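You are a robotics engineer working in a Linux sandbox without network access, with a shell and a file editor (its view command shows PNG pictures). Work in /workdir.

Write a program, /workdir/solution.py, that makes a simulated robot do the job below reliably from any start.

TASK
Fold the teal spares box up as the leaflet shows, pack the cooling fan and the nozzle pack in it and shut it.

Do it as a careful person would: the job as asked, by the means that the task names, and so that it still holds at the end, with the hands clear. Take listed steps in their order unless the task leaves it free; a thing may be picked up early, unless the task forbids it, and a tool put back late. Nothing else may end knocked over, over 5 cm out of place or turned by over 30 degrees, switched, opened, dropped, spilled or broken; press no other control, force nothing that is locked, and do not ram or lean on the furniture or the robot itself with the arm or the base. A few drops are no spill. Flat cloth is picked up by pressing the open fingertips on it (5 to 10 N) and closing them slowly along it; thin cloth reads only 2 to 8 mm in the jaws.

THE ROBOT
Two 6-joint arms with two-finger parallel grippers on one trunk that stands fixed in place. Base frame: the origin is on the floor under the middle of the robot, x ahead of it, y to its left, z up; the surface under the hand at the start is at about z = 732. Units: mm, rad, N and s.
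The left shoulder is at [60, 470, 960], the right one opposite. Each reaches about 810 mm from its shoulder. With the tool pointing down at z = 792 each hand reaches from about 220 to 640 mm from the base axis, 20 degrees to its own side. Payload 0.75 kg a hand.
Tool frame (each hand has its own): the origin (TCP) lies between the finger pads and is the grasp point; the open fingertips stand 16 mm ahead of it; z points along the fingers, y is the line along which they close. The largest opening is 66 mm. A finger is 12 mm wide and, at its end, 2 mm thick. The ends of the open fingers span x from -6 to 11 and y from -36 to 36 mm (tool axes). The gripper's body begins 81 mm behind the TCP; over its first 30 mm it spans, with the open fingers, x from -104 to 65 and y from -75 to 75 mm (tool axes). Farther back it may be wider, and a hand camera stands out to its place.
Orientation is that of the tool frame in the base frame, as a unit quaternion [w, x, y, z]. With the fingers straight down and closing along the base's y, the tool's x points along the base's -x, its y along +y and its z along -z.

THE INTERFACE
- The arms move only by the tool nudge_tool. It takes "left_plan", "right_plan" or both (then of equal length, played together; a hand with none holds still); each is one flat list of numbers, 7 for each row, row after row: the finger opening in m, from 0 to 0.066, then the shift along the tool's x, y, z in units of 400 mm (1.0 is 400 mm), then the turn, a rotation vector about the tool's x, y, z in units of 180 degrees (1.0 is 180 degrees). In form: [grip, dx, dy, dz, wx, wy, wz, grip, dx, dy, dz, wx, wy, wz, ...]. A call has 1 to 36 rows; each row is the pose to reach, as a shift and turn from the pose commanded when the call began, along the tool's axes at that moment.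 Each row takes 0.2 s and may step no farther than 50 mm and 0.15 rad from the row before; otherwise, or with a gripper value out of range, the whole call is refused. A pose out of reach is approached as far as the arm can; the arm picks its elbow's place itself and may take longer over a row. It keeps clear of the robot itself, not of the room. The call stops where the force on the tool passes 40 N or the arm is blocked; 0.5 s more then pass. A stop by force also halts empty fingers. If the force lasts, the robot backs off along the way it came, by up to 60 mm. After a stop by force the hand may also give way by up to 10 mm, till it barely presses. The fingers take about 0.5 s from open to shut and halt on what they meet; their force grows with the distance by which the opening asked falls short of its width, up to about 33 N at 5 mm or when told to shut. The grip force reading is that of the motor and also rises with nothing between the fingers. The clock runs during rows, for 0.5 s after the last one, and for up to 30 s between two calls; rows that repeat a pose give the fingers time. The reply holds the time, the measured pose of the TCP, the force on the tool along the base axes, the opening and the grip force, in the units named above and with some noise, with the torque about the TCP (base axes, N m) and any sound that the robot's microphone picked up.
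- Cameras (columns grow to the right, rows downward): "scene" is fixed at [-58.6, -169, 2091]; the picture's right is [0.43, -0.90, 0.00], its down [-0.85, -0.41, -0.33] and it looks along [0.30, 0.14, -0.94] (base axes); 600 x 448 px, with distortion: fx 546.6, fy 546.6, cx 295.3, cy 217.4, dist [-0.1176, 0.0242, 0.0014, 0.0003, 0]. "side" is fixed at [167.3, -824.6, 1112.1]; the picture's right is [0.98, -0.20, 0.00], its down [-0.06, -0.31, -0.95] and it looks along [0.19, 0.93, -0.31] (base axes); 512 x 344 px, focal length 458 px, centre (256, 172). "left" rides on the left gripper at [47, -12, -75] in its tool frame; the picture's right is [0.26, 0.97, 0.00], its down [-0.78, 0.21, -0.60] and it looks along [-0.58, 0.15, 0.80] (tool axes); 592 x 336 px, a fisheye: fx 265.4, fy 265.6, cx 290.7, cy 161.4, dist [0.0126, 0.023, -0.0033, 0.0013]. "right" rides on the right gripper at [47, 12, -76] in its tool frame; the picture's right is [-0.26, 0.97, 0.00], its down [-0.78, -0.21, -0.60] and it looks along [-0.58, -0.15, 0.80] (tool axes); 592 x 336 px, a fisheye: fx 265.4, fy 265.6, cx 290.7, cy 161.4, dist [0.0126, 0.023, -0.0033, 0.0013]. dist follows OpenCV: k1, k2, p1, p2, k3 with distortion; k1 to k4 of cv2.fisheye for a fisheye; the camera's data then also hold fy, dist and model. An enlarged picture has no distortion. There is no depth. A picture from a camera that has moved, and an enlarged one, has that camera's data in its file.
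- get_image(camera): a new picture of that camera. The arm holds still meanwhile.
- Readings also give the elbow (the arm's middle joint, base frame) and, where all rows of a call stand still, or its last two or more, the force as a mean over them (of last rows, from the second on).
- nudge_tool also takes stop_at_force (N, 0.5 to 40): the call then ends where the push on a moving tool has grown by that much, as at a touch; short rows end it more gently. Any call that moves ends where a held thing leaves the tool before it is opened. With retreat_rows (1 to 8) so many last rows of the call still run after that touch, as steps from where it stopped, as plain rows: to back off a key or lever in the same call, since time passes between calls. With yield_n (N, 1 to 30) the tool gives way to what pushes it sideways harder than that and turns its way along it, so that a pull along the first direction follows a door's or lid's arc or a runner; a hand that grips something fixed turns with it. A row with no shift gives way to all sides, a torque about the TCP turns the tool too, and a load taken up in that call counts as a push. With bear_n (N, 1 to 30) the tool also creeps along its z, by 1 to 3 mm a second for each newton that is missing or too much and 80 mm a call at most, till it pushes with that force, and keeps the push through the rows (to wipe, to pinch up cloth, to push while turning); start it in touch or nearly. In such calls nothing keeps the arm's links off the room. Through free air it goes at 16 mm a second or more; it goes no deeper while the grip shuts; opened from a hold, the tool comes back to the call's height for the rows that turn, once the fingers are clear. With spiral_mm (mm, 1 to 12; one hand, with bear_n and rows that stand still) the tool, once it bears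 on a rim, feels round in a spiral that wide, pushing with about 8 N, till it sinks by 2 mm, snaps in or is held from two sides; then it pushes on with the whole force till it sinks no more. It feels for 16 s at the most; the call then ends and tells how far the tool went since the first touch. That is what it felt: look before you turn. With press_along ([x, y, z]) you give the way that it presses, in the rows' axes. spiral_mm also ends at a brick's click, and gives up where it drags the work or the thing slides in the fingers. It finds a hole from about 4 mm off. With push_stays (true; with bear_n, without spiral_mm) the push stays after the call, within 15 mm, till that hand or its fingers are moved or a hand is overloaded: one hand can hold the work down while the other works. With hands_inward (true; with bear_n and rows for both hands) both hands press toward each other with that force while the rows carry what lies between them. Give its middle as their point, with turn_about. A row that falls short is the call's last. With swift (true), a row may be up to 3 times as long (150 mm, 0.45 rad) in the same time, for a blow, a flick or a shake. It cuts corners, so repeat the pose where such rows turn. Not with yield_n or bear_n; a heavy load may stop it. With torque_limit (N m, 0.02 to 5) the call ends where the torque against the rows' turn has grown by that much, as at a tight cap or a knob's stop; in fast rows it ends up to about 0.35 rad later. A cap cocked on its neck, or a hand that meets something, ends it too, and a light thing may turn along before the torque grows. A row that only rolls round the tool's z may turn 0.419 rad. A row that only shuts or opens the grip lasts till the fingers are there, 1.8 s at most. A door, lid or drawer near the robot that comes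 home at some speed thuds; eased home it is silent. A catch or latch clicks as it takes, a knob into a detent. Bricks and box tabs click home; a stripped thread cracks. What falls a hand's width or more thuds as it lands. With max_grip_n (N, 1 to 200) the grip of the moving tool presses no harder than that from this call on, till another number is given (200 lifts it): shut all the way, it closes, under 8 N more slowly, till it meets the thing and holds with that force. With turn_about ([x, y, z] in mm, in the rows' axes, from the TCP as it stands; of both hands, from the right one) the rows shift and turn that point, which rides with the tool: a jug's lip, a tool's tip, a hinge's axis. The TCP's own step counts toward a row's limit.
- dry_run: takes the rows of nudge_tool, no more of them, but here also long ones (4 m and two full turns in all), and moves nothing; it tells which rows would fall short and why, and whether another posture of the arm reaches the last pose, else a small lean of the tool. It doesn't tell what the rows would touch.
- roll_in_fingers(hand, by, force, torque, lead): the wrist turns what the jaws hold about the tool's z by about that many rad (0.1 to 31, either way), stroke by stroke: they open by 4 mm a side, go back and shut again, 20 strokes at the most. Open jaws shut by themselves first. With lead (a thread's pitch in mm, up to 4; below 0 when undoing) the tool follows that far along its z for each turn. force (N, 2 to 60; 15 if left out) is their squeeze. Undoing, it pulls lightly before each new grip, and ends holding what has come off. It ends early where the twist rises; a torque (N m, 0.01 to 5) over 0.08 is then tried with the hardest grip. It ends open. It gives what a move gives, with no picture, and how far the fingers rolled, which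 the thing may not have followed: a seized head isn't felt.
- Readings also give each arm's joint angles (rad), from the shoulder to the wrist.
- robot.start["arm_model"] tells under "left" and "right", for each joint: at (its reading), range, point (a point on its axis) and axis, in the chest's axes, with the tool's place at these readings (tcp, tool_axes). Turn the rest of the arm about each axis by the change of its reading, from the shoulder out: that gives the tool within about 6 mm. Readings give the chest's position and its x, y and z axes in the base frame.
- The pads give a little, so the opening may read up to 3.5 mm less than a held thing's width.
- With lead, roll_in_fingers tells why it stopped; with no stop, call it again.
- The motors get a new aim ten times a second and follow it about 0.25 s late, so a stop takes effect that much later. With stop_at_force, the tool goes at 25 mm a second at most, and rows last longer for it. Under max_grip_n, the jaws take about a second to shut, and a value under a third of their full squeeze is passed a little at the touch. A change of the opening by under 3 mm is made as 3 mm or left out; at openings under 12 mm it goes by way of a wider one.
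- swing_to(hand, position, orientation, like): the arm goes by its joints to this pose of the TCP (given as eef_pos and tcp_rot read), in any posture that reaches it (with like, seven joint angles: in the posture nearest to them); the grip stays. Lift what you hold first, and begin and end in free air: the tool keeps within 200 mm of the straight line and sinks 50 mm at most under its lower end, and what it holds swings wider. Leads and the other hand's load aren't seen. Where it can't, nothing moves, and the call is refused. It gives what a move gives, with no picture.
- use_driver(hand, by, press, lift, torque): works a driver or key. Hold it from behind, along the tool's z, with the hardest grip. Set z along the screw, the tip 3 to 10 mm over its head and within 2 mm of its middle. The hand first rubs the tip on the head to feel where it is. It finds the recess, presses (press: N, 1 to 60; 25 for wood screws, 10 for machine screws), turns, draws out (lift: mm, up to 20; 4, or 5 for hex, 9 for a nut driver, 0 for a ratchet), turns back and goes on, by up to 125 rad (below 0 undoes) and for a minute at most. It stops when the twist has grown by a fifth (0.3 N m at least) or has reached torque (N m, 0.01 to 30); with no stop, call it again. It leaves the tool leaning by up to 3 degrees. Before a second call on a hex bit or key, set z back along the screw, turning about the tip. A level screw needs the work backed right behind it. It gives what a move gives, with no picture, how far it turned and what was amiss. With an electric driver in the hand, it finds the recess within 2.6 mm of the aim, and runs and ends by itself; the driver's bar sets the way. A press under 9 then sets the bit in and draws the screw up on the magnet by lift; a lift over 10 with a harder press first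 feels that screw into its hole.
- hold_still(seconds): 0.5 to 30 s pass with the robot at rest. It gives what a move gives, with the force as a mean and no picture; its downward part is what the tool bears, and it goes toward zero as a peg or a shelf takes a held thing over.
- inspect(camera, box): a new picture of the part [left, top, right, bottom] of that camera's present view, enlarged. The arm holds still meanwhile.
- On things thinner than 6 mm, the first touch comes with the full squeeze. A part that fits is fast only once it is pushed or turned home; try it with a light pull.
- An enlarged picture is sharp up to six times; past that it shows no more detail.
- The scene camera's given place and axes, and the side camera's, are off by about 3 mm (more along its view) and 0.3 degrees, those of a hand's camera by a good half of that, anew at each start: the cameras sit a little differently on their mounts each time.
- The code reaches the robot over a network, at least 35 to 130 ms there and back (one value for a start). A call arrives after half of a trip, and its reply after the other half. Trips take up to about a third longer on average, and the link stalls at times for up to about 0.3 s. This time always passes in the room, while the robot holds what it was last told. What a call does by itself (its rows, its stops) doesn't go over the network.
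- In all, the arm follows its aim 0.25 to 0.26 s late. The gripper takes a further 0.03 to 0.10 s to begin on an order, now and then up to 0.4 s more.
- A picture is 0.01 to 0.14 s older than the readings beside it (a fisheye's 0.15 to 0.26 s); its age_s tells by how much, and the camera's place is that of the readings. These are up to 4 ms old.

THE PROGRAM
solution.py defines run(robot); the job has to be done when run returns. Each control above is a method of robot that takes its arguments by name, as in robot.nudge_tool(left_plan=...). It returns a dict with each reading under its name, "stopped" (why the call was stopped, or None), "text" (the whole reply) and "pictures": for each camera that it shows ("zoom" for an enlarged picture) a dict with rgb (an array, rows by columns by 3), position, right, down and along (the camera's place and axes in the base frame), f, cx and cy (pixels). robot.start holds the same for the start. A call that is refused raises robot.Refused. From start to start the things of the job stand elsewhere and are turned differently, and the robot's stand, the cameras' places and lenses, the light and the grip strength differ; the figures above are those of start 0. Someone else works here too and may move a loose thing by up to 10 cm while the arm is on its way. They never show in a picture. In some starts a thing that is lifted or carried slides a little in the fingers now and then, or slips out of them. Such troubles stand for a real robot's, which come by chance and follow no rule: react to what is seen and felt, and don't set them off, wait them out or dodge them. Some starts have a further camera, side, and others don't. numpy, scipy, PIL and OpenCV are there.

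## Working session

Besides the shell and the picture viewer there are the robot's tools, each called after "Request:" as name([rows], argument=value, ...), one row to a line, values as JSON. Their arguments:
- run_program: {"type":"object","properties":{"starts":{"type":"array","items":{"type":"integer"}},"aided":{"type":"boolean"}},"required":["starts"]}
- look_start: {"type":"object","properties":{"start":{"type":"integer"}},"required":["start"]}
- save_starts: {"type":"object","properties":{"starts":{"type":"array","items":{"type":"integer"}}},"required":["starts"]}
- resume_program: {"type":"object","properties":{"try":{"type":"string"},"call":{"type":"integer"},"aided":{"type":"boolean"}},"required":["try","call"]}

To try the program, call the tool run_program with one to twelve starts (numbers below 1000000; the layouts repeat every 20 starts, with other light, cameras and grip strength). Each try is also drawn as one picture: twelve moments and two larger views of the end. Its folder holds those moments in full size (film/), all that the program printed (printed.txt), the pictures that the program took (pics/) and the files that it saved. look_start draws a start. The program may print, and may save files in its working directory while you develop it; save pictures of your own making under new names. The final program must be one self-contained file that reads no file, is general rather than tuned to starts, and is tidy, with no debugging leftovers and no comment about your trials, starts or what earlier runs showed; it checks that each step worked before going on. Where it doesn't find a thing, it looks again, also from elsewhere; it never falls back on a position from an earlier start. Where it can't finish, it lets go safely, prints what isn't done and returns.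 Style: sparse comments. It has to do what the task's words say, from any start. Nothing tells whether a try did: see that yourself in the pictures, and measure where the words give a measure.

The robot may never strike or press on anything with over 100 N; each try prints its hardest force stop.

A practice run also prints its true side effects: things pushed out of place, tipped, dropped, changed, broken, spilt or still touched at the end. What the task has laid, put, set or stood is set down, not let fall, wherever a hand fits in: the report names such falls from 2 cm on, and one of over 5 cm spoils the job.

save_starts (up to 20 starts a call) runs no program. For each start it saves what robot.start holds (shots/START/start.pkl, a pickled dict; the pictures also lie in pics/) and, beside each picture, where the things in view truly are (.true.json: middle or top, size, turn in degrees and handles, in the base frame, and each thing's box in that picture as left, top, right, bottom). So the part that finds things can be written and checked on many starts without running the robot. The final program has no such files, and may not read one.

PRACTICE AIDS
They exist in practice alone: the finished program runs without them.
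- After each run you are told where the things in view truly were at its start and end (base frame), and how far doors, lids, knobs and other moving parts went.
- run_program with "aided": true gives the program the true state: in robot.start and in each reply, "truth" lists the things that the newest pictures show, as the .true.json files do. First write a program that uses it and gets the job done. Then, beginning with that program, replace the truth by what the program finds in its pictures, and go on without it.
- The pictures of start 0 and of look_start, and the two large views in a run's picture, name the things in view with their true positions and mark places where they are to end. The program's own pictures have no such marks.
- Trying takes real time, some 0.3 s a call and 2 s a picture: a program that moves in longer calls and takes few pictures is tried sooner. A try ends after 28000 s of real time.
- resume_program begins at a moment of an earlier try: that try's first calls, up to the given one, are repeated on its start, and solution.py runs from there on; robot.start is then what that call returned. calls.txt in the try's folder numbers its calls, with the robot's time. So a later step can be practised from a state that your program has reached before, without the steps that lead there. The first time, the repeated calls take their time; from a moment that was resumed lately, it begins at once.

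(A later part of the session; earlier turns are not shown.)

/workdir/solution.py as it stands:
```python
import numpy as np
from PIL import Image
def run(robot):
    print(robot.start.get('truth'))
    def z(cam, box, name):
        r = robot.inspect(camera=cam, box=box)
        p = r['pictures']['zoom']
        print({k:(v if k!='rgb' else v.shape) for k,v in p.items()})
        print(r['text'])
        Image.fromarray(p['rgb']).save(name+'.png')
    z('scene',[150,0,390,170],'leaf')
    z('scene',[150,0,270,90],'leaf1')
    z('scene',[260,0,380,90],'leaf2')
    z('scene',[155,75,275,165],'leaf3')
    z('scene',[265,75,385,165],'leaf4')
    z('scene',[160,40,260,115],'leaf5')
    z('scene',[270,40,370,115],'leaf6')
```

Request:
run_program(starts=[8], aided=true)

```text
start 8: the program ran to its end; ended at 1 s after 7 calls; force stops 0; side effects: none; picture: runs/002_start8/film.png
truly, at the start (base frame, mm): teal spares box middle [469.0, 98.0, 733.0], turned 166.0 degrees; cooling fan middle [530.0, 335.0, 742.0], turned -164.0 degrees; teal spares box inside top [469.0, 96.0, 735.0], turned 166.0 degrees; nozzle pack middle [487.0, -253.0, 741.0], turned -101.0 degrees; teal spares box right side middle [359.0, 124.0, 733.0], turned to -0.0 degrees (shut 90.0, open 0.0); teal spares box right front ear middle [382.0, 219.0, 733.0], turned to -0.0 degrees (shut 90.0, open 0.0); teal spares box right back ear middle [336.0, 29.0, 733.0], turned to 0.0 degrees (shut 90.0, open 0.0); teal spares box right lid wing middle [324.0, -68.0, 733.0], turned to 0.0 degrees (shut 90.0, open 0.0); teal spares box front wall middle [492.0, 193.0, 733.0], turned to -0.0 degrees (shut 90.0, open 0.0); teal spares box wall top middle [499.0, 222.0, 733.0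], turned to -0.0 degrees (shut 90.0, open 0.0); teal spares box lid middle [424.0, -88.0, 733.0], turned to -0.0 degrees (shut 90.0, open 0.0); teal spares box back wall middle [446.0, 2.0, 733.0], turned to -0.0 degrees (shut 90.0, open 0.0); teal spares box inner wall middle [506.0, 251.0, 733.0], turned to -0.0 degrees (shut 90.0, open 0.0); teal spares box lid flap middle [404.0, -174.0, 733.0], turned to 0.0 degrees (shut 90.0, open 0.0); teal spares box left side middle [579.0, 71.0, 733.0], turned to -0.0 degrees (shut 90.0, open 0.0); teal spares box left lid wing middle [523.0, -115.0, 733.0], turned to 0.0 degrees (shut 90.0, open 0.0)
truly, at the end (base frame, mm): teal spares box middle [469.0, 98.0, 733.0], turned 166.0 degrees; cooling fan middle [530.0, 335.0, 742.0], turned -164.0 degrees; teal spares box inside top [469.0, 96.0, 735.0], turned 166.0 degrees; nozzle pack middle [487.0, -253.0, 741.0], turned -101.0 degrees; teal spares box right side middle [359.0, 124.0, 733.0], turned to -0.0 degrees (shut 90.0, open 0.0); teal spares box right front ear middle [382.0, 219.0, 733.0], turned to -0.0 degrees (shut 90.0, open 0.0); teal spares box right back ear middle [336.0, 29.0, 733.0], turned to 0.0 degrees (shut 90.0, open 0.0); teal spares box right lid wing middle [324.0, -68.0, 733.0], turned to 0.0 degrees (shut 90.0, open 0.0); teal spares box front wall middle [492.0, 193.0, 733.0], turned to -0.0 degrees (shut 90.0, open 0.0); teal spares box wall top middle [499.0, 222.0, 733.0], turned to -0.0 degrees (shut 90.0, open 0.0); teal spares box lid middle [424.0, -88.0, 733.0], turned to -0.0 degrees (shut 90.0, open 0.0); teal spares box back wall middle [446.0, 2.0, 733.0], turned to -0.0 degrees (shut 90.0, open 0.0); teal spares box inner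 wall middle [506.0, 251.0, 733.0], turned to -0.0 degrees (shut 90.0, open 0.0); teal spares box lid flap middle [404.0, -174.0, 733.0], turned to 0.0 degrees (shut 90.0, open 0.0); teal spares box left side middle [579.0, 71.0, 733.0], turned to -0.0 degrees (shut 90.0, open 0.0); teal spares box left lid wing middle [523.0, -115.0, 733.0], turned to 0.0 degrees (shut 90.0, open 0.0)
truly, parts that move: teal spares box right side turns from 90 (shut) to 0 (open) degrees: -0 at the start, -0 to -0 on the way, -0 at the end; teal spares box right front ear turns from 90 (shut) to 0 (open) degrees: -0 at the start, -0 to -0 on the way, -0 at the end; teal spares box right back ear turns from 90 (shut) to 0 (open) degrees: 0 at the start, 0 to 0 on the way, 0 at the end; teal spares box right lid wing turns from 90 (shut) to 0 (open) degrees: 0 at the start, 0 to 0 on the way, 0 at the end; teal spares box front wall turns from 90 (shut) to 0 (open) degrees: -0 at the start, -0 to -0 on the way, -0 at the end; teal spares box wall top turns from 90 (shut) to 0 (open) degrees: -0 at the start, -0 to -0 on the way, -0 at the end; teal spares box lid turns from 90 (shut) to 0 (open) degrees: -0 at the start, -0 to -0 on the way, -0 at the end; teal spares box back wall turns from 90 (shut) to 0 (open) degrees: -0 at the start, -0 to -0 on the way, -0 at the end
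e': [579.0, 71.0, 733.0], 'moves': 'turns', 'axis': [-0.23, -0.97, 0.0], 'pivot': [553.0, 77.0, 733.0], 'now': -0.0, 'shut_open': [90.0, 0.0]}, {'name': 'teal spares box left lid wing', 'centre': [523.0, -115.0, 733.0], 'handles': [[536.0, -132.0, 733.0]], 'moves': 'turns', 'axis': [-0.23, -0.97, 0.0], 'pivot': [504.0, -108.0, 733.0], 'now': 0.0, 'shut_open': [90.0, 0.0]}]
{'position': array([ 196.3,   -5.7, 1705.1]), 'right': array([ 0.1139, -0.9935,  0.    ]), 'down': array([-0.9487, -0.1087, -0.2968]), 'along': array([ 0.2948,  0.0338, -0.9549]), 'f': 1288.0, 'cx': 364.0, 'cy': 553.5, 'age_s': 0.112, 'rgb': (447, 600, 3)}
2.43 times; it has an f, cx and cy of its own
{'position': array([ 196.3,   -5.7, 1705.1]), 'right': array([ 0.1139, -0.9935,  0.    ]), 'down': array([-0.9487, -0.1087, -0.2968]), 'along': array([ 0.2948,  0.0338, -0.9549]), 'f': 2468.9, 'cx': 708.2, 'cy': 1044.8, 'age_s': 0.066, 'rgb': (447, 600, 3)}
4.66 times; it has an f, cx and cy of its own
{'position': array([ 196.3,   -5.7, 1705.1]), 'right': array([ 0.1139, -0.9935,  0.    ]), 'down': array([-0.9487, -0.1087, -0.2968]), 'along': array([ 0.2948,  0.0338, -0.9549]), 'f': 2508.1, 'cx': 180.1, 'cy': 1054.3, 'age_s': 0.067, 'rgb': (447, 600, 3)}
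4.73 times; it has an f, cx and cy of its own
{'position': array([ 196.3,   -5.7, 1705.1]), 'right': array([ 0.1139, -0.9935,  0.    ]), 'down': array([-0.9487, -0.1087, -0.2968]), 'along': array([ 0.2948,  0.0338, -0.9549]), 'f': 2560.8, 'cx': 693.8, 'cy': 700.4, 'age_s': 0.088, 'rgb': (447, 600, 3)}
4.83 times; it has an f, cx and cy of its own
{'position': array([ 196.3,   -5.7, 1705.1]), 'right': array([ 0.1139, -0.9935,  0.    ]), 'down': array([-0.9487, -0.1087, -0.2968]), 'along': array([ 0.2948,  0.0338, -0.9549]), 'f': 2583.0, 'cx': 153.2, 'cy': 702.6, 'age_s': 0.079, 'rgb': (447, 600, 3)}
4.87 times; it has an f, cx and cy of its own
{'position': array([ 196.3,   -5.7, 1705.1]), 'right': array([ 0.1139, -0.9935,  0.    ]), 'down': array([-0.9487, -0.1087, -0.2968]), 'along': array([ 0.2948,  0.0338, -0.9549]), 'f': 3015.3, 'cx': 794.4, 'cy': 1032.6, 'age_s': 0.09, 'rgb': (447, 600, 3)}
5.69 times; it has an f, cx and cy of its own
{'position': array([ 196.3,   -5.7, 1705.1]), 'right': array([ 0.1139, -0.9935,  0.    ]), 'down': array([-0.9487, -0.1087, -0.2968]), 'along': array([ 0.2948,  0.0338, -0.9549]), 'f': 3056.6, 'cx': 155.1, 'cy': 1040.1, 'age_s': 0.101, 'rgb': (447, 600, 3)}
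5.76 times; it has an f, cx and cy of its own
```

```bash
cd /workdir; ls -R runs | head -50; head -c 5000 runs/002_start8/printed.txt; cd runs/002_start8; python3 -c "
from PIL import Image
import glob
f=lambda n: Image.open(glob.glob('**/'+n+'.png',recursive=True)[0])
M=Image.new('RGB',(1200,894))
for j in range(4): M.paste(f(f'leaf{j+1}'),(600*(j%2),447*(j//2)))
M.resize((1800,1341),Image.LANCZOS).save('/workdir/v/leaf.png')
M=Image.new('RGB',(1200,447))
for j in range(2): M.paste(f(f'leaf{j+5}'),(600*(j%2),447*(j//2)))
M.resize((1920,715),Image.LANCZOS).save('/workdir/v/leafb.png')
"
```

```text
runs:
002_start8

runs/002_start8:
calls.txt
film
film.png
leaf.png
leaf1.png
leaf2.png
leaf3.png
leaf4.png
leaf5.png
leaf6.png
pics
printed.txt
solution.py

runs/002_start8/film:
00_0s.png
01_0s.png
02_0s.png
03_0s.png
04_0s.png
05_0s.png
06_1s.png
07_1s.png
08_1s.png
09_1s.png
10_1s.png
11_1s.png

runs/002_start8/pics:
000_left.json
000_left.png
000_right.json
000_right.png
000_scene.json
000_scene.png
000_side.json
000_side.png
001_zoom.json
001_zoom.png
002_zoom.json
002_zoom.png
003_zoom.json
003_zoom.png
004_zoom.json
004_zoom.png
005_zoom.json
[{'name': 'teal spares box', 'centre': [469.0, 98.0, 733.0], 'size': [173.0, 143.0, 3.0], 'yaw': 166.0, 'tilt': 0, 'foot_top_z': [732.0, 735.0]}, {'name': 'cooling fan', 'centre': [530.0, 335.0, 742.0], 'size': [40.0, 40.0, 20.0], 'yaw': -164.0, 'tilt': 0, 'foot_top_z': [732.0, 752.0]}, {'name': 'teal spares box inside', 'top': [469.0, 96.0, 735.0], 'size': [146.0, 106.0], 'yaw': 166.0}, {'name': 'nozzle pack', 'centre': [487.0, -253.0, 741.0], 'size': [56.0, 38.0, 18.0], 'yaw': -101.0, 'tilt': 0, 'foot_top_z': [732.0, 750.0]}, {'name': 'teal spares box right side', 'centre': [359.0, 124.0, 733.0], 'moves': 'turns', 'axis': [0.23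, 0.97, 0.0], 'pivot': [385.0, 118.0, 733.0], 'now': -0.0, 'shut_open': [90.0, 0.0]}, {'name': 'teal spares box right front ear', 'centre': [382.0, 219.0, 733.0], 'handles': [[391.0, 240.0, 733.0]], 'moves': 'turns', 'axis': [0.97, -0.23, 0.0], 'pivot': [374.0, 191.0, 733.0], 'now': -0.0, 'shut_open': [90.0, 0.0]}, {'name': 'teal spares box right back ear', 'centre': [336.0, 29.0, 733.0], 'handles': [[335.0, 6.0, 733.0]], 'moves': 'turns', 'axis': [-0.97, 0.23, 0.0], 'pivot': [343.0, 58.0, 733.0], 'now': 0.0, 'shut_open': [90.0, 0.0]}, {'name': 'teal spares box right lid wing', 'centre': [324.0, -68.0, 733.0], 'handles': [[305.0, -76.0, 733.0]], 'moves': 'turns', 'axis': [0.23, 0.97, 0.0], 'pivot': [345.0, -69.0, 733.0], 'now': 0.0, 'shut_open': [90.0, 0.0]}, {'name': 'teal spares box front wall', 'centre': [492.0, 193.0, 733.0], 'moves': 'turns', 'axis': [0.97, -0.23, 0.0], 'pivot': [486.0, 167.0, 733.0], 'now': -0.0, 'shut_open': [90.0, 0.0]}, {'name': 'teal spares box wall top', 'centre': [499.0, 222.0, 733.0], 'moves': 'turns', 'axis': [0.97, -0.23, 0.0], 'pivot': [498.0, 219.0, 733.0], 'now': -0.0, 'shut_open': [90.0, 0.0]}, {'name': 'teal spares box lid', 'centre': [424.0, -88.0, 733.0], 'moves': 'turns', 'axis': [-0.97, 0.23, 0.0], 'pivot': [440.0, -24.0, 733.0], 'now': -0.0, 'shut_open': [90.0, 0.0]}, {'name': 'teal spares box back wall', 'centre': [446.0, 2.0, 733.0], 'moves': 'turns', 'axis': [-0.97, 0.23, 0.0], 'pivot': [452.0, 28.0, 733.0], 'now': -0.0, 'shut_open': [90.0, 0.0]}, {'name': 'teal spares box inner wall', 'centre': [506.0, 251.0, 733.0], 'handles': [[510.0, 268.0, 733.0]], 'moves': 'turns', 'axis': [0.97, -0.23, 0.0], 'pivot': [500.0, 225.0, 733.0], 'now': -0.0, 'shut_open': [90.0, 0.0]}, {'name': 'teal spares box lid flap', 'centre': [404.0, -174.0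, 733.0], 'handles': [[400.0, -189.0, 733.0]], 'moves': 'turns', 'axis': [-0.97, 0.23, 0.0], 'pivot': [409.0, -153.0, 733.0], 'now': 0.0, 'shut_open': [90.0, 0.0]}, {'name': 'teal spares box left side', 'centre': [579.0, 71.0, 733.0], 'moves': 'turns', 'axis': [-0.23, -0.97, 0.0], 'pivot': [553.0, 77.0, 733.0], 'now': -0.0, 'shut_open': [90.0, 0.0]}, {'name': 'teal spares box left lid wing', 'centre': [523.0, -115.0, 733.0], 'handles': [[536.0, -132.0, 733.0]], 'moves': 'turns', 'axis': [-0.23, -0.97, 0.0], 'pivot': [504.0, -108.0, 733.0], 'now': 0.0, 'shut_open': [90.0, 0.0]}]
{'position': array([ 196.3,   -5.7, 1705.1]), 'right': array([ 0.1139, -0.9935,  0.    ]), 'down': array([-0.9487, -0.1087, -0.2968]), 'along': array([ 0.2948,  0.0338, -0.9549]), 'f': 1288.0, 'cx': 364.0, 'cy': 553.5, 'age_s': 0.112, 'rgb': (447, 600, 3)}
2.43 times; it has an f, cx and cy of its own
{'position': array([ 196.3,   -5.7, 1705.1]), 'right': array([ 0.1139, -0.9935,  0.    ]), 'down': array([-0.9487, -0.1087, -0.2968]), 'along': array([ 0.2948,  0.0338, -0.9549]), 'f': 2468.9, 'cx': 708.2, 'cy': 1044.8, 'age_s': 0.066, 'rgb': (447, 600, 3)}
4.66 times; it has an f, cx and cy of its own
{'position': array([ 196.3,   -5.7, 1705.1]), 'right': array([ 0.1139, -0.9935,  0.    ]), 'down': array([-0.9487, -0.1087, -0.2968]), 'along': array([ 0.2948,  0.0338, -0.9549]), 'f': 2508.1, 'cx': 180.1, 'cy': 1054.3, 'age_s': 0.067, 'rgb': (447, 600, 3)}
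4.73 times; it has an f, cx and cy of its own
{'position': array([ 196.3,   -5.7, 1705.1]), 'right': array([ 0.1139, -0.9935,  0.    ]), 'down': array([-0.9487, -0.1087, -0.2968]), 'along': array([ 0.2948,  0.0338, -0.9549]), 'f': 2560.8, 'cx': 693.8, 'cy': 700.4, 'age_s': 0.088, 'rgb': (447, 600, 3)}
4.83 times; it has an f, cx and cy of its own
{'position': array([ 196.3,   -5.7, 1705.1]), 'right': array([ 0.1139, -0.9935,  0.    ]), 'down': array([-0.9487, -0.1087, -0.2968]), 'along': array([ 0.2948,  0.0338, -0.9549]), 'f': 2583.0, 'cx': 153.2, 'cy': 702.6, 'age_s': 0.079, 'rgb': (447, 600, 3)}
4.87 times; it has an f, cx and cy of its own
{'position': array([ 196.3,   -5.7, 1705.1]), 'right': array([ 0.1139, -0.9935,  0.    ]), 'down': array([-0.9487, -0.1087, -0.2968]), 'along': array([ 0.2948,  0.0338, -0.9549]), 'f': 3015.3, 'cx': 794.4, 'cy': 1032.6, 'age_s': 0.09, 'rgb': (447, 600, 3)}
5.69 times; it has an f, cx and cy of its own
{'position': array([ 196.3,   -5.7, 1705.1]), 'right': array([ 0.1139, -0.9935,  0.    ]), 'down': array([-0.9487, -0.1087, -0.2968]), 'along': array([ 0.
```

View /workdir/v/leaf.png

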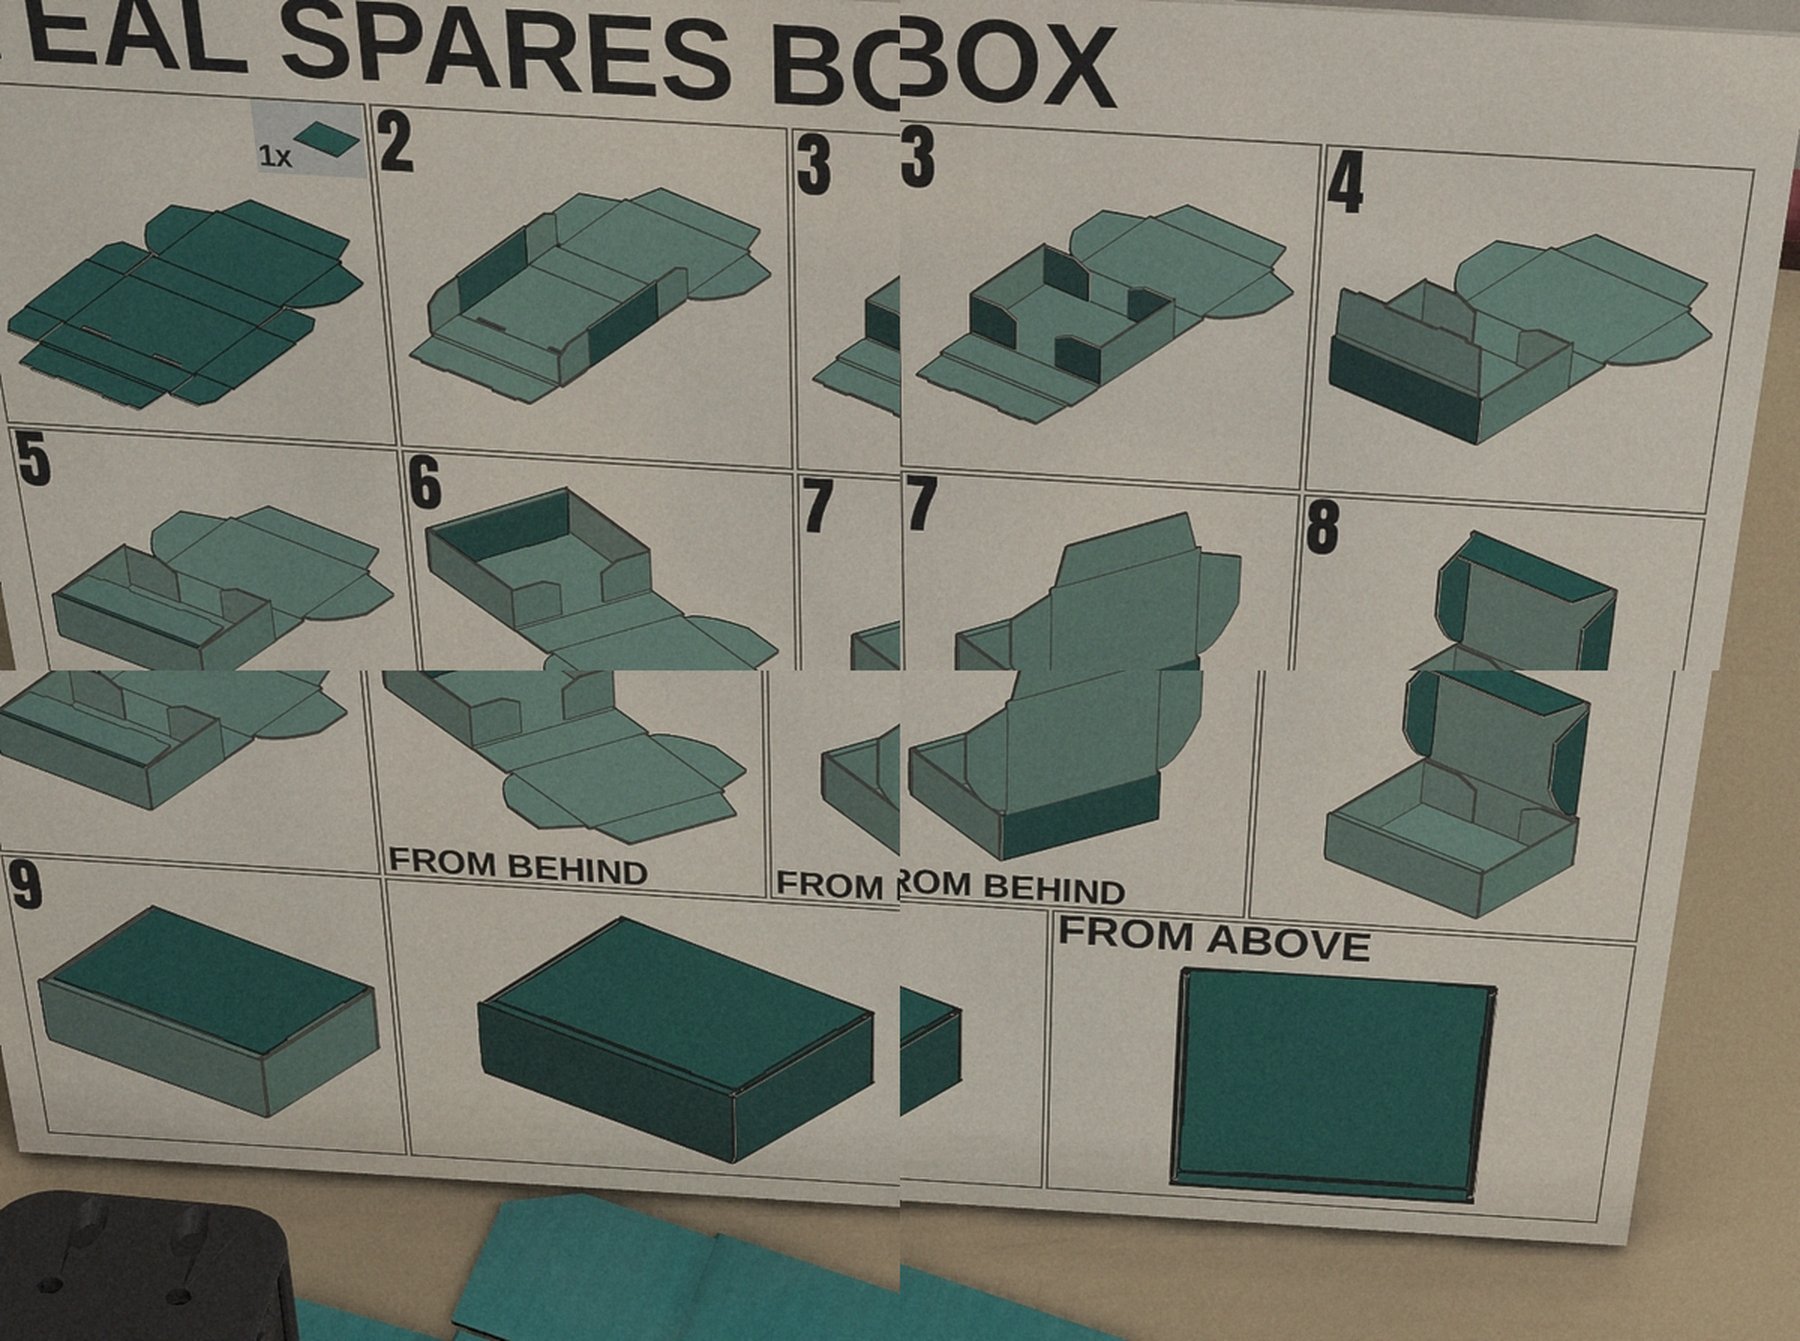

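View /workdir/runs/002_start8/film.png

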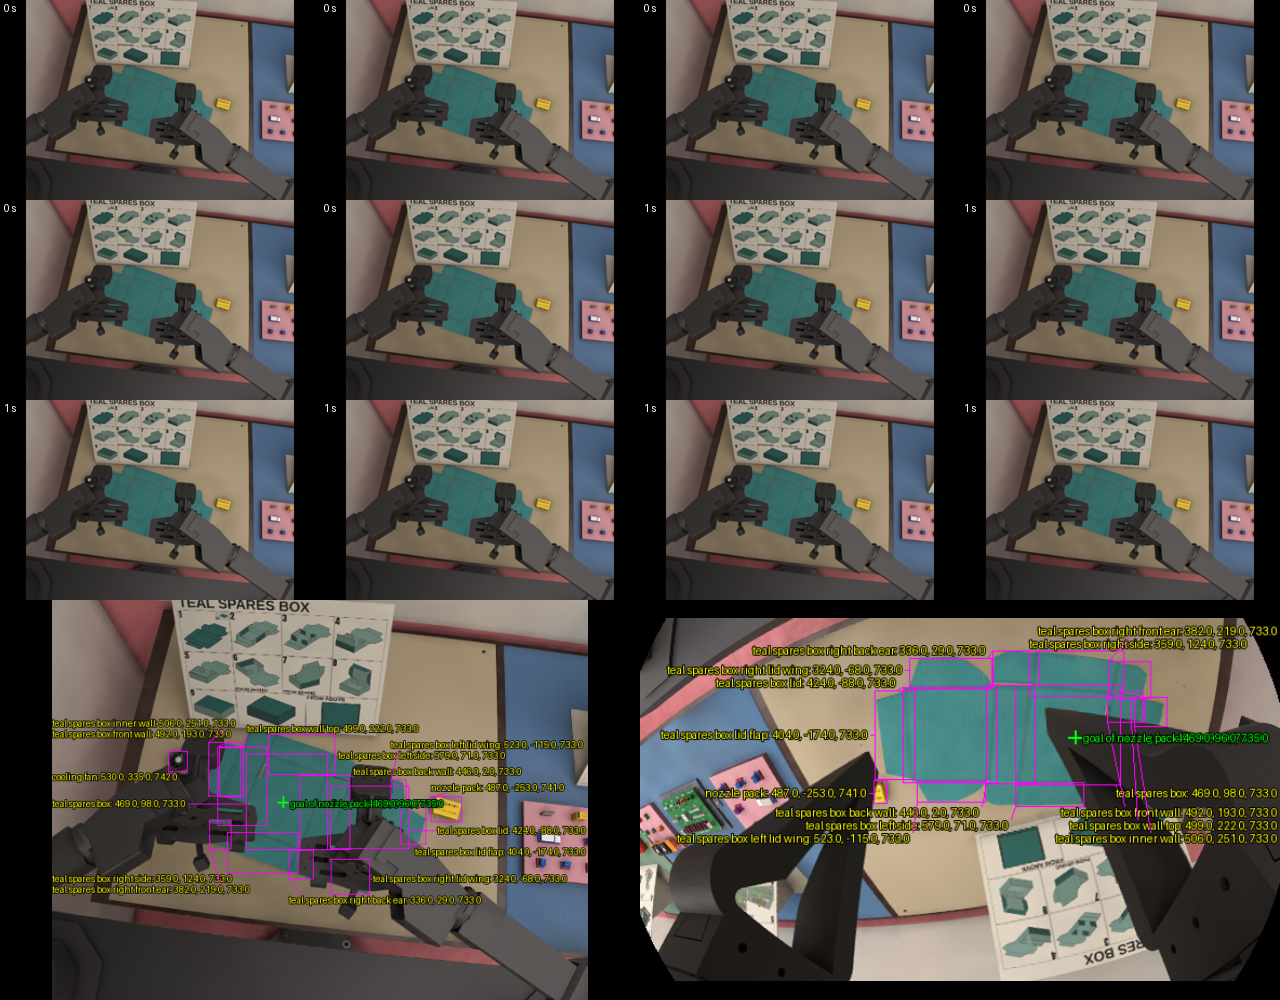

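```bash
cd /workdir; pip list 2>/dev/null | head -50; which gcc g++ clang; cat runs/002_start8/calls.txt; python3 -c "
import json,numpy as np
acc={}
for s in range(20):
    th={}
    for c in ['scene','right','left','side']:
        for t in json.load(open(f'shots/{s}/pics/000_{c}.true.json'))['things']:
            th[t['name']]=t
    b=th['teal spares box']
    c=np.array(b['centre'][:2])
    d=np.array(th['teal spares box lid flap']['centre'][:2])-np.array(th['teal spares box inner wall']['centre'][:2]) if 'teal spares box inner wall' in th else None
    if d is None: continue
    v=d/np.linalg.norm(d); u=np.array([v[1],-v[0]])
    for k,t in th.items():
        for key in ['centre','pivot','handles']:
            if key in t and 'spares' in k:
                p=np.array(t[key]).ravel()[:2]-c
                acc.setdefault((k,key),[]).append([p@u,p@v])
for k in sorted(acc): print(k,np.mean(acc[k],0).round(1),np.std(acc[k],0).round(1),len(acc[k]))
"
```

```text
1 0.1 s inspect
2 0.3 s inspect
3 0.5 s inspect
4 0.7 s inspect
5 0.9 s inspect
6 1.1 s inspect
7 1.3 s inspectwhich: no gcc in (/usr/local/sbin:/usr/local/bin:/usr/sbin:/usr/bin:/sbin:/bin)
which: no g++ in (/usr/local/sbin:/usr/local/bin:/usr/sbin:/usr/bin:/sbin:/bin)
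which: no clang in (/usr/local/sbin:/usr/local/bin:/usr/sbin:/usr/bin:/sbin:/bin)
Traceback (most recent call last):
  File "<string>", line 11, in <module>
    d=np.array(th['teal spares box lid flap']['centre'][:2])-np.array(th['teal spares box inner wall']['centre'][:2]) if 'teal spares box inner wall' in th else None
               ~~^^^^^^^^^^^^^^^^^^^^^^^^^^^^
KeyError: 'teal spares box lid flap'
```

```bash
cd /workdir; python3 -c "
import pkgutil
print([m.name for m in pkgutil.iter_modules() if not m.name.startswith('_') and 'site-packages' in str(getattr(m.module_finder,'path',''))])"; python3 -c "
import json,numpy as np
acc={}
for s in range(20):
    th={}
    for c in ['scene','right','left','side']:
        for t in json.load(open(f'shots/{s}/pics/000_{c}.true.json'))['things']:
            th[t['name']]=t
    b=th['teal spares box']
    c=np.array(b['centre'][:2])
    try: d=np.array(th['teal spares box lid']['centre'][:2])-np.array(th['teal spares box inner wall']['centre'][:2]) 
    except: continue
    v=d/np.linalg.norm(d); u=np.array([v[1],-v[0]])
    for k,t in th.items():
        for key in ['centre','pivot','handles']:
            if key in t and 'spares' in k:
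                p=np.array(t[key]).ravel()[:2]-c
                acc.setdefault((k,key),[]).append([p@u,p@v])
for k in sorted(acc): print(k,np.mean(acc[k],0).round(1),np.std(acc[k],0).round(1),len(acc[k]))
"
```

```text
['OpenGL', 'PIL', 'absl', 'etils', 'fsspec', 'glfw', 'importlib_resources', 'mujoco', 'numpy', 'scipy', 'typing_extensions', 'zipp']
('teal spares box', 'centre') [0. 0.] [0. 0.] 19
('teal spares box back wall', 'centre') [ 0.1 98.3] [0.5 0.4] 19
('teal spares box back wall', 'pivot') [-0.  71.6] [0.4 0.4] 19
('teal spares box front wall', 'centre') [ -0.1 -98.3] [0.4 0.5] 19
('teal spares box front wall', 'pivot') [ -0.2 -71.7] [0.4 0.4] 19
('teal spares box inner wall', 'centre') [-1.000e-01 -1.575e+02] [0.4 0.4] 19
('teal spares box inner wall', 'handles') [  -0.  -175.6] [0.4 0.4] 19
('teal spares box inner wall', 'pivot') [   0.  -131.3] [0.4 0.3] 19
('teal spares box left back ear', 'centre') [-113.    97.6] [0.6 0.3] 13
('teal spares box left back ear', 'handles') [-102.4  120.2] [0.5 0.4] 13
('teal spares box left back ear', 'pivot') [-113.8   68.4] [0.5 0.4] 13
('teal spares box left front ear', 'centre') [-113.2  -97.5] [0.4 0.5] 12
('teal spares box left front ear', 'handles') [-102.7 -120. ] [0.5 0.4] 12
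('teal spares box left front ear', 'pivot') [-113.9  -68. ] [0.4 0.4] 12
('teal spares box left lid wing', 'centre') [-102.1  194.5] [0.5 0.3] 17
('teal spares box left lid wing', 'handles') [-119.2  207.2] [0.6 0.4] 17
('teal spares box left lid wing', 'pivot') [-82.  191.3] [0.6 0.4] 17
('teal spares box left side', 'centre') [-113.3    0.3] [0.4 0.4] 8
('teal spares box left side', 'pivot') [-86.6   0.1] [0.6 0.6] 8
('teal spares box lid', 'centre') [-1.000e-01  1.913e+02] [0.4 0.4] 19
('teal spares box lid', 'pivot') [1.000e-01 1.246e+02] [0.5 0.5] 19
('teal spares box lid flap', 'centre') [ -0.  279.6] [0.7 0.4] 18
('teal spares box lid flap', 'handles') [  0.  294.7] [0.6 0.4] 18
('teal spares box lid flap', 'pivot') [  0.  257.6] [0.6 0.4] 18
('teal spares box right back ear', 'centre') [113.   97.7] [0.5 0.4] 18
('teal spares box right back ear', 'handles') [108.6 120.2] [0.3 0.6] 18
('teal spares box right back ear', 'pivot') [113.7  68.3] [0.4 0.5] 18
('teal spares box right front ear', 'centre') [112.9 -97.5] [0.4 0.5] 15
('teal spares box right front ear', 'handles') [ 108.7 -120.2] [0.4 0.5] 15
('teal spares box right front ear', 'pivot') [113.7 -68.2] [0.5 0.5] 15
('teal spares box right lid wing', 'centre') [102.1 194.4] [0.5 0.4] 18
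('teal spares box right lid wing', 'handles') [119.1 207.1] [0.5 0.4] 18
('teal spares box right lid wing', 'pivot') [ 82.  191.3] [0.5 0.3] 18
('teal spares box right side', 'centre') [113.1   0. ] [0.4 0.4] 14
('teal spares box right side', 'pivot') [86.5 -0. ] [0.4 0.4] 14
('teal spares box wall top', 'centre') [-1.000e-01 -1.282e+02] [0.4 0.4] 19
('teal spares box wall top', 'pivot') [  -0.2 -124.5] [0.4 0.4] 19
```

```bash
cd /workdir; python3 -c "import mujoco; print(mujoco.__version__)"; mkdir -p src; cat > src/base0.py <<'EOF'
import numpy as np, pickle, os
from PIL import Image
from scipy.spatial.transform import Rotation as Rot
np.set_printoptions(precision=1, suppress=True, linewidth=200)
def q2R(q): return Rot.from_quat([q[1],q[2],q[3],q[0]]).as_matrix()
def R2q(R):
    q=Rot.from_matrix(R).as_quat(); return [float(q[3]),float(q[0]),float(q[1]),float(q[2])]
def rv(v): return Rot.from_rotvec(v).as_matrix()
def Rz(a): return rv([0,0,np.radians(a)])
def Ry(a): return rv([0,np.radians(a),0])
def Rx(a): return rv([np.radians(a),0,0])
DOWN=np.diag([-1.,1,-1])
class Bot:
    def __init__(s,robot):
        s.r=robot; s.last=robot.start
        s.p={h:np.array(s.last[h+'_eef_pos']) for h in ('left','right')}
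        s.R={h:q2R(s.last[h+'_tcp_rot']) for h in ('left','right')}
        s.g={h:66. for h in s.p}
        s.log=[]
    def pos(s,h): return np.array(s.last[h+'_eef_pos'])
    def rot(s,h): return q2R(s.last[h+'_tcp_rot'])
    def show(s,h,tag=''):
        print(tag,h,'cmd',s.p[h],'err',s.pos(h)-s.p[h],'rot',np.degrees(Rot.from_matrix(s.rot(h)@s.R[h].T).as_rotvec()),'F',np.array(s.last[h+'_force']),'w',s.last[h+'_width'],s.last['stopped'] or '')
    def go(s,h,p=None,R=None,g=None,step=40,**kw):
        p=s.p[h] if p is None else np.array(p,float); R=s.R[h] if R is None else R
        if g is not None: s.g[h]=g
        d=s.R[h].T@(p-s.p[h]); w=Rot.from_matrix(s.R[h].T@R).as_rotvec()
        n=int(min(36,max(1,np.ceil(np.linalg.norm(d)/step),np.ceil(np.linalg.norm(w)/0.14))))
        rows=[]
        for i in range(1,n+1): rows+= [s.g[h]/1000]+list(d*i/n/400)+list(w*i/n/np.pi)
        s.last=s.r.nudge_tool(**{h+'_plan':[float(x) for x in rows]},**kw)
        s.p[h]=p; s.R[h]=R
        return s.last
    def zoom(s,cam,box,name):
        r=s.r.inspect(camera=cam,box=[int(b) for b in box]); p=r['pictures']['zoom']
        Image.fromarray(p['rgb']).save(name+'.png'); pickle.dump((p,{k:v for k,v in s.last.items() if k!='pictures'},r.get('truth')),open(name+'.pkl','wb')); return p
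    def img(s,cam,name):
        r=s.r.get_image(camera=cam); p=r['pictures'][cam]
        Image.fromarray(p['rgb']).save(name+'.png'); pickle.dump((p,{k:v for k,v in s.last.items() if k!='pictures'},r.get('truth')),open(name+'.pkl','wb')); return p
def proj(c,P):
    P=np.atleast_2d(P)-c['position']; x,y,z=P@c['right'],P@c['down'],P@c['along']
    m=c.get('model'); d=c.get('dist')
    if m=='fisheye':
        r=np.hypot(x,y)+1e-9; t=np.arctan2(r,z); td=t*(1+d[0]*t**2+d[1]*t**4+d[2]*t**6+d[3]*t**8); a,b=x/r*td,y/r*td
    else:
        a,b=x/z,y/z
        if m=='radial':
            r2=a*a+b*b; k=1+d[0]*r2+d[1]*r2**2+d[4]*r2**3
            a,b=a*k+2*d[2]*a*b+d[3]*(r2+2*a*a), b*k+d[2]*(r2+2*b*b)+2*d[3]*a*b
    return np.stack([c['cx']+c['f']*a,c['cy']+c.get('fy',c['f'])*b],-1)
def zbox(c,P,half):
    u=proj(c,P)[0]; z=(np.array(P)-c['position'])@c['along']; hw=half*c['f']/z; H,W=c['rgb'].shape[:2]; hh=hw*H/W
    u=[np.clip(u[0],hw,W-hw),np.clip(u[1],hh,H-hh)]
    return [u[0]-hw,u[1]-hh,u[0]+hw,u[1]+hh]
EOF
cat src/base0.py - > solution.py <<'EOF'
def run(robot):
    print(os.getcwd(), os.path.exists('/workdir/src'))
    b=Bot(robot)
    sc=robot.start['pictures']['scene']; sd=robot.start['pictures']['side']
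    r=b.go('left',[330,560,980]); b.show('left'); print(r['text']); print(r.keys(), r['pictures'].keys())
    b.go('right',[330,-450,980]); b.show('right')
    b.img('scene','full')
    c=np.array([420,202,735.]); v=np.array([-np.sin(np.radians(160)),np.cos(np.radians(160)),0]); u=np.array([v[1],-v[0],0])
    for i,vv in enumerate([-120,0,120,240]):
        for j,uu in enumerate([-80,80]):
            b.zoom('scene',zbox(sc,c+u*uu+v*vv,130),f'b{i}{j}')
    b.zoom('side',zbox(sd,c+v*200,130),'s0')
    P=np.array([380,-250,880.])
    b.go('right',P,DOWN); b.show('right')
    b.zoom('side',zbox(sd,P+[0,0,70],190),'g0')
    b.zoom('side',zbox(sd,P+[0,0,30],100),'g0z')
    b.go('right',P,Rz(90)@DOWN); b.show('right')
    b.zoom('side',zbox(sd,P+[0,0,70],190),'g1')
    b.zoom('side',zbox(sd,P+[0,0,30],100),'g1z')
    b.img('right','h66')
    b.go('right',g=0);b.go('right',g=0); b.show('right')
    b.zoom('side',zbox(sd,P+[0,0,70],190),'g2')
    b.zoom('side',zbox(sd,P+[0,0,30],100),'g2z')
    b.img('right','h0')
    b.go('right',P,Rz(-90)@DOWN@Rz(-10)); b.show('right')
    b.zoom('side',zbox(sd,P+[0,0,70],190),'g3')
EOF
```

```text
3.10.0
```

Request:
run_program(starts=[1], aided=true)

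```text
start 1: the program ran to its end; ended at 22 s after 26 calls; force stops 0; side effects: none; picture: runs/003_start1/film.png
truly, at the start (base frame, mm): teal spares box middle [420.0, 202.0, 733.0], turned 160.0 degrees; cooling fan middle [477.0, 435.0, 742.0], turned 96.0 degrees; teal spares box inside top [420.0, 200.0, 735.0], turned 160.0 degrees; nozzle pack middle [483.0, -178.0, 741.0], turned -175.0 degrees; teal spares box right lid wing middle [258.0, 54.0, 733.0], turned to 0.0 degrees (shut 90.0, open 0.0); teal spares box lid middle [355.0, 22.0, 733.0], turned to -0.0 degrees (shut 90.0, open 0.0); teal spares box right front ear middle [347.0, 332.0, 733.0], turned to -0.0 degrees (shut 90.0, open 0.0); teal spares box inner wall middle [474.0, 350.0, 733.0], turned to -0.0 degrees (shut 90.0, open 0.0); teal spares box wall top middle [464.0, 322.0, 733.0], turned to -0.0 degrees (shut 90.0, open 0.0); teal spares box lid flap middle [325.0, -61.0, 733.0], turned to 0.0 degrees (shut 90.0, open 0.0); teal spares box front wall middle [454.0, 294.0, 733.0], turned to -0.0 degrees (shut 90.0, open 0.0); teal spares box right back ear middle [281.0, 148.0, 733.0], turned to 0.0 degrees (shut 90.0, open 0.0); teal spares box back wall middle [387.0, 109.0, 733.0], turned to -0.0 degrees (shut 90.0, open 0.0); teal spares box left lid wing middle [450.0, -16.0, 733.0], turned to 0.0 degrees (shut 90.0, open 0.0); teal spares box right side middle [314.0, 240.0, 733.0], turned to -0.0 degrees (shut 90.0, open 0.0); teal spares box left front ear middle [560.0, 255.0, 733.0], turned to -0.0 degrees (shut 90.0, open 0.0)
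truly, at the end (base frame, mm): teal spares box middle [420.0, 202.0, 733.0], turned 160.0 degrees; cooling fan middle [477.0, 435.0, 742.0], turned 96.0 degrees; teal spares box inside top [420.0, 200.0, 735.0], turned 160.0 degrees; nozzle pack middle [483.0, -178.0, 741.0], turned -175.0 degrees; stepper driver middle [440.0, -355.0, 752.0], turned -90.0 degrees; processor module middle [495.0, -375.0, 750.0], turned -90.0 degrees; stepper driver middle [440.0, -410.0, 752.0], turned 0.0 degrees; teal spares box lid flap middle [325.0, -61.0, 733.0], turned to 0.0 degrees (shut 90.0, open 0.0); memory card middle [548.0, -370.0, 750.0], turned -90.0 degrees; stepper driver middle [440.0, -465.0, 752.0], turned -90.0 degrees; stepper driver middle [495.0, -465.0, 752.0], turned 0.0 degrees; teal spares box left lid wing middle [450.0, -16.0, 733.0], turned to 0.0 degrees (shut 90.0, open 0.0); relay middle [547.0, -440.0, 755.0], turned 0.0 degrees; teal spares box lid middle [355.0, 22.0, 733.0], turned to -0.0 degrees (shut 90.0, open 0.0); teal spares box right front ear middle [347.0, 332.0, 733.0], turned to -0.0 degrees (shut 90.0, open 0.0); teal spares box right lid wing middle [258.0, 54.0, 733.0], turned to 0.0 degrees (shut 90.0, open 0.0)
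truly, parts that move: teal spares box right lid wing turns from 90 (shut) to 0 (open) degrees: 0 at the start, 0 to 0 on the way, 0 at the end; teal spares box lid turns from 90 (shut) to 0 (open) degrees: -0 at the start, -0 to -0 on the way, -0 at the end; teal spares box right front ear turns from 90 (shut) to 0 (open) degrees: -0 at the start, -0 to -0 on the way, -0 at the end; teal spares box inner wall turns from 90 (shut) to 0 (open) degrees: -0 at the start, -0 to -0 on the way, -0 at the end; teal spares box wall top turns from 90 (shut) to 0 (open) degrees: -0 at the start, -0 to -0 on the way, -0 at the end; teal spares box lid flap turns from 90 (shut) to 0 (open) degrees: 0 at the start, 0 to 0 on the way, 0 at the end; teal spares box front wall turns from 90 (shut) to 0 (open) degrees: -0 at the start, -0 to -0 on the way, -0 at the end; teal spares box right back ear turns from 90 (shut) to 0 (open) degrees: 0 at the start, 0 to 0 on the way, 0 at the end
/workdir/runs/003_start1 True
 left cmd [330. 560. 980.] err [-0.1 -1.5 -3.3] rot [-0.8  0.8 -0.1] F [3.5 1.9 0.5] w 66.0 
clock: 1.8
left_eef_pos: [329.9, 558.5, 976.7]
left_tcp_rot: [-0.01, 0.003, 1.0, -0.006]
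left_force: [3.5, 1.9, 0.5]
left_moment: [-0.08, 0.09, 0.05]
left_width: 66.0
left_gripper_force: 0.0
left_joint angles: [-0.321, -0.188, 0.0, 2.063, 0.005, 1.292, -0.328]
left_elbow: [62.0, 471.0, 1265.9]
right_eef_pos: [289.7, 14.2, 1035.2]
right_tcp_rot: [-0.004, -0.001, 1.0, -0.007]
right_force: [0.6, 0.0, 0.6]
right_moment: [-0.06, -0.01, -0.02]
right_width: 66.0
right_gripper_force: 0.0
right_joint angles: [1.127, 0.86, 0.0, 0.283, 0.002, 2.014, 1.126]
right_elbow: [174.0, -229.0, 1110.0]
left joints allow a turn about the tool's z of: [2.618, -3.316]
chest position: [-0.1, 0.2, 960.0]
chest axes: [[1.0, 0.0, 0.0], [0.0, 1.0, 0.0], [0.0, 0.0, 1.0]]
dict_keys(['stopped', 'text', 'clock', 'left_eef_pos', 'left_tcp_rot', 'left_force', 'left_moment', 'left_width', 'left_gripper_force', 'left_joint angles', 'left_elbow', 'right_eef_pos', 'right_tcp_rot', 'right_force', 'right_moment', 'right_width', 'right_gripper_force', 'right_joint angles', 'right_elbow', "left joints allow a turn about the tool's z of", 'chest position', 'chest axes', 'truth', 'pictures']) dict_keys([])
 right cmd [ 330. -450.  980.] err [-0.6  1.4 -1.7] rot [1.1 0.8 0.2] F [4.4 1.1 1. ] w 66.0 
 right cmd [ 380. -250.  880.] err [-5.2 -3.9  4.7] rot [0.7 0.2 0.1] F [-3.8 -2.   0.5] w 66.0 
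 right cmd [ 380. -250.  880.] err [-1.6  0.3  3.9] rot [ 0.9 -0.1 -0.6] F [-2.3 -1.7  0.8] w 66.0 
 right cmd [ 380. -250.  880.] err [-1.1  0.8  4. ] rot [ 1.1 -0.1 -0.2] F [-3.1 -1.3 -0.2] w 0.0 
 right cmd [ 380. -250.  880.] err [-0.8  1.5  3.9] rot [ 1.  -0.2  0.4] F [-0.4 -1.1  0.7] w 0.0
```

```bash
cd /workdir; cat > mont.py <<'EOF'
import sys
from PIL import Image, ImageDraw
def mont(files,cols,out,scale=1.0):
    ims=[Image.open(f).convert('RGB') for f in files]
    w=max(i.size[0] for i in ims); h=max(i.size[1] for i in ims)
    M=Image.new('RGB',(w*cols,h*((len(ims)+cols-1)//cols)))
    for j,i in enumerate(ims):
        d=ImageDraw.Draw(i); d.text((3,3),files[j].split('/')[-1][:-4],fill=(255,255,0),stroke_width=1,stroke_fill=(0,0,0))
        M.paste(i,(w*(j%cols),h*(j//cols)))
    if scale!=1: M=M.resize((int(M.size[0]*scale),int(M.size[1]*scale)),Image.LANCZOS)
    M.save(out)
if __name__=='__main__':
    mont(sys.argv[4:],int(sys.argv[2]),sys.argv[1],float(sys.argv[3]))
EOF
cd runs/003_start1; python3 ../../mont.py ../../v/a.png 3 1 g0.png g1.png g2.png g0z.png g1z.png g2z.png h66.png h0.png s0.png
cat > /tmp/rect.py <<'EOF'
import sys; sys.path.insert(0,'/workdir/src')
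from base0 import *
import cv2
S=3
c=np.array([420,202,735.]); v=np.array([-np.sin(np.radians(160)),np.cos(np.radians(160)),0]); u=np.array([v[1],-v[0],0])
V,U=np.meshgrid(np.arange(-200,320,1/S),np.arange(-160,160,1/S))
P=c+U[...,None]*u+V[...,None]*v
out=np.zeros(U.shape+(3,)); W=np.zeros(U.shape)+1e-9
for i in range(4):
  for j in range(2):
    p=pickle.load(open(f'b{i}{j}.pkl','rb'))[0]
    q=proj(p,P.reshape(-1,3)).reshape(U.shape+(2,)).astype(np.float32)
    im=cv2.remap(p['rgb'],q[...,0],q[...,1],cv2.INTER_CUBIC)
    w=np.clip(np.minimum(np.minimum(q[...,0],599-q[...,0]),np.minimum(q[...,1],446-q[...,1]))-3,0,50)
    out+=im*w[...,None]; W+=w
out=(out/W[...,None]).astype(np.uint8)
Image.fromarray(out).save('/workdir/v/rect_raw.png')
for x in range(-200,320,20):
    cv2.line(out,((x+200)*S,0),((x+200)*S,8),(255,0,0)); cv2.putText(out,str(x),((x+200)*S-10,20),0,0.4,(255,0,0))
for y in range(-160,160,20):
    cv2.line(out,(0,(y+160)*S),(8,(y+160)*S),(255,0,0)); cv2.putText(out,str(y),(10,(y+160)*S+4),0,0.4,(255,0,0))
Image.fromarray(out).save('/workdir/v/rect.png')
EOF
python3 /tmp/rect.py
```

```text
(no output)
```

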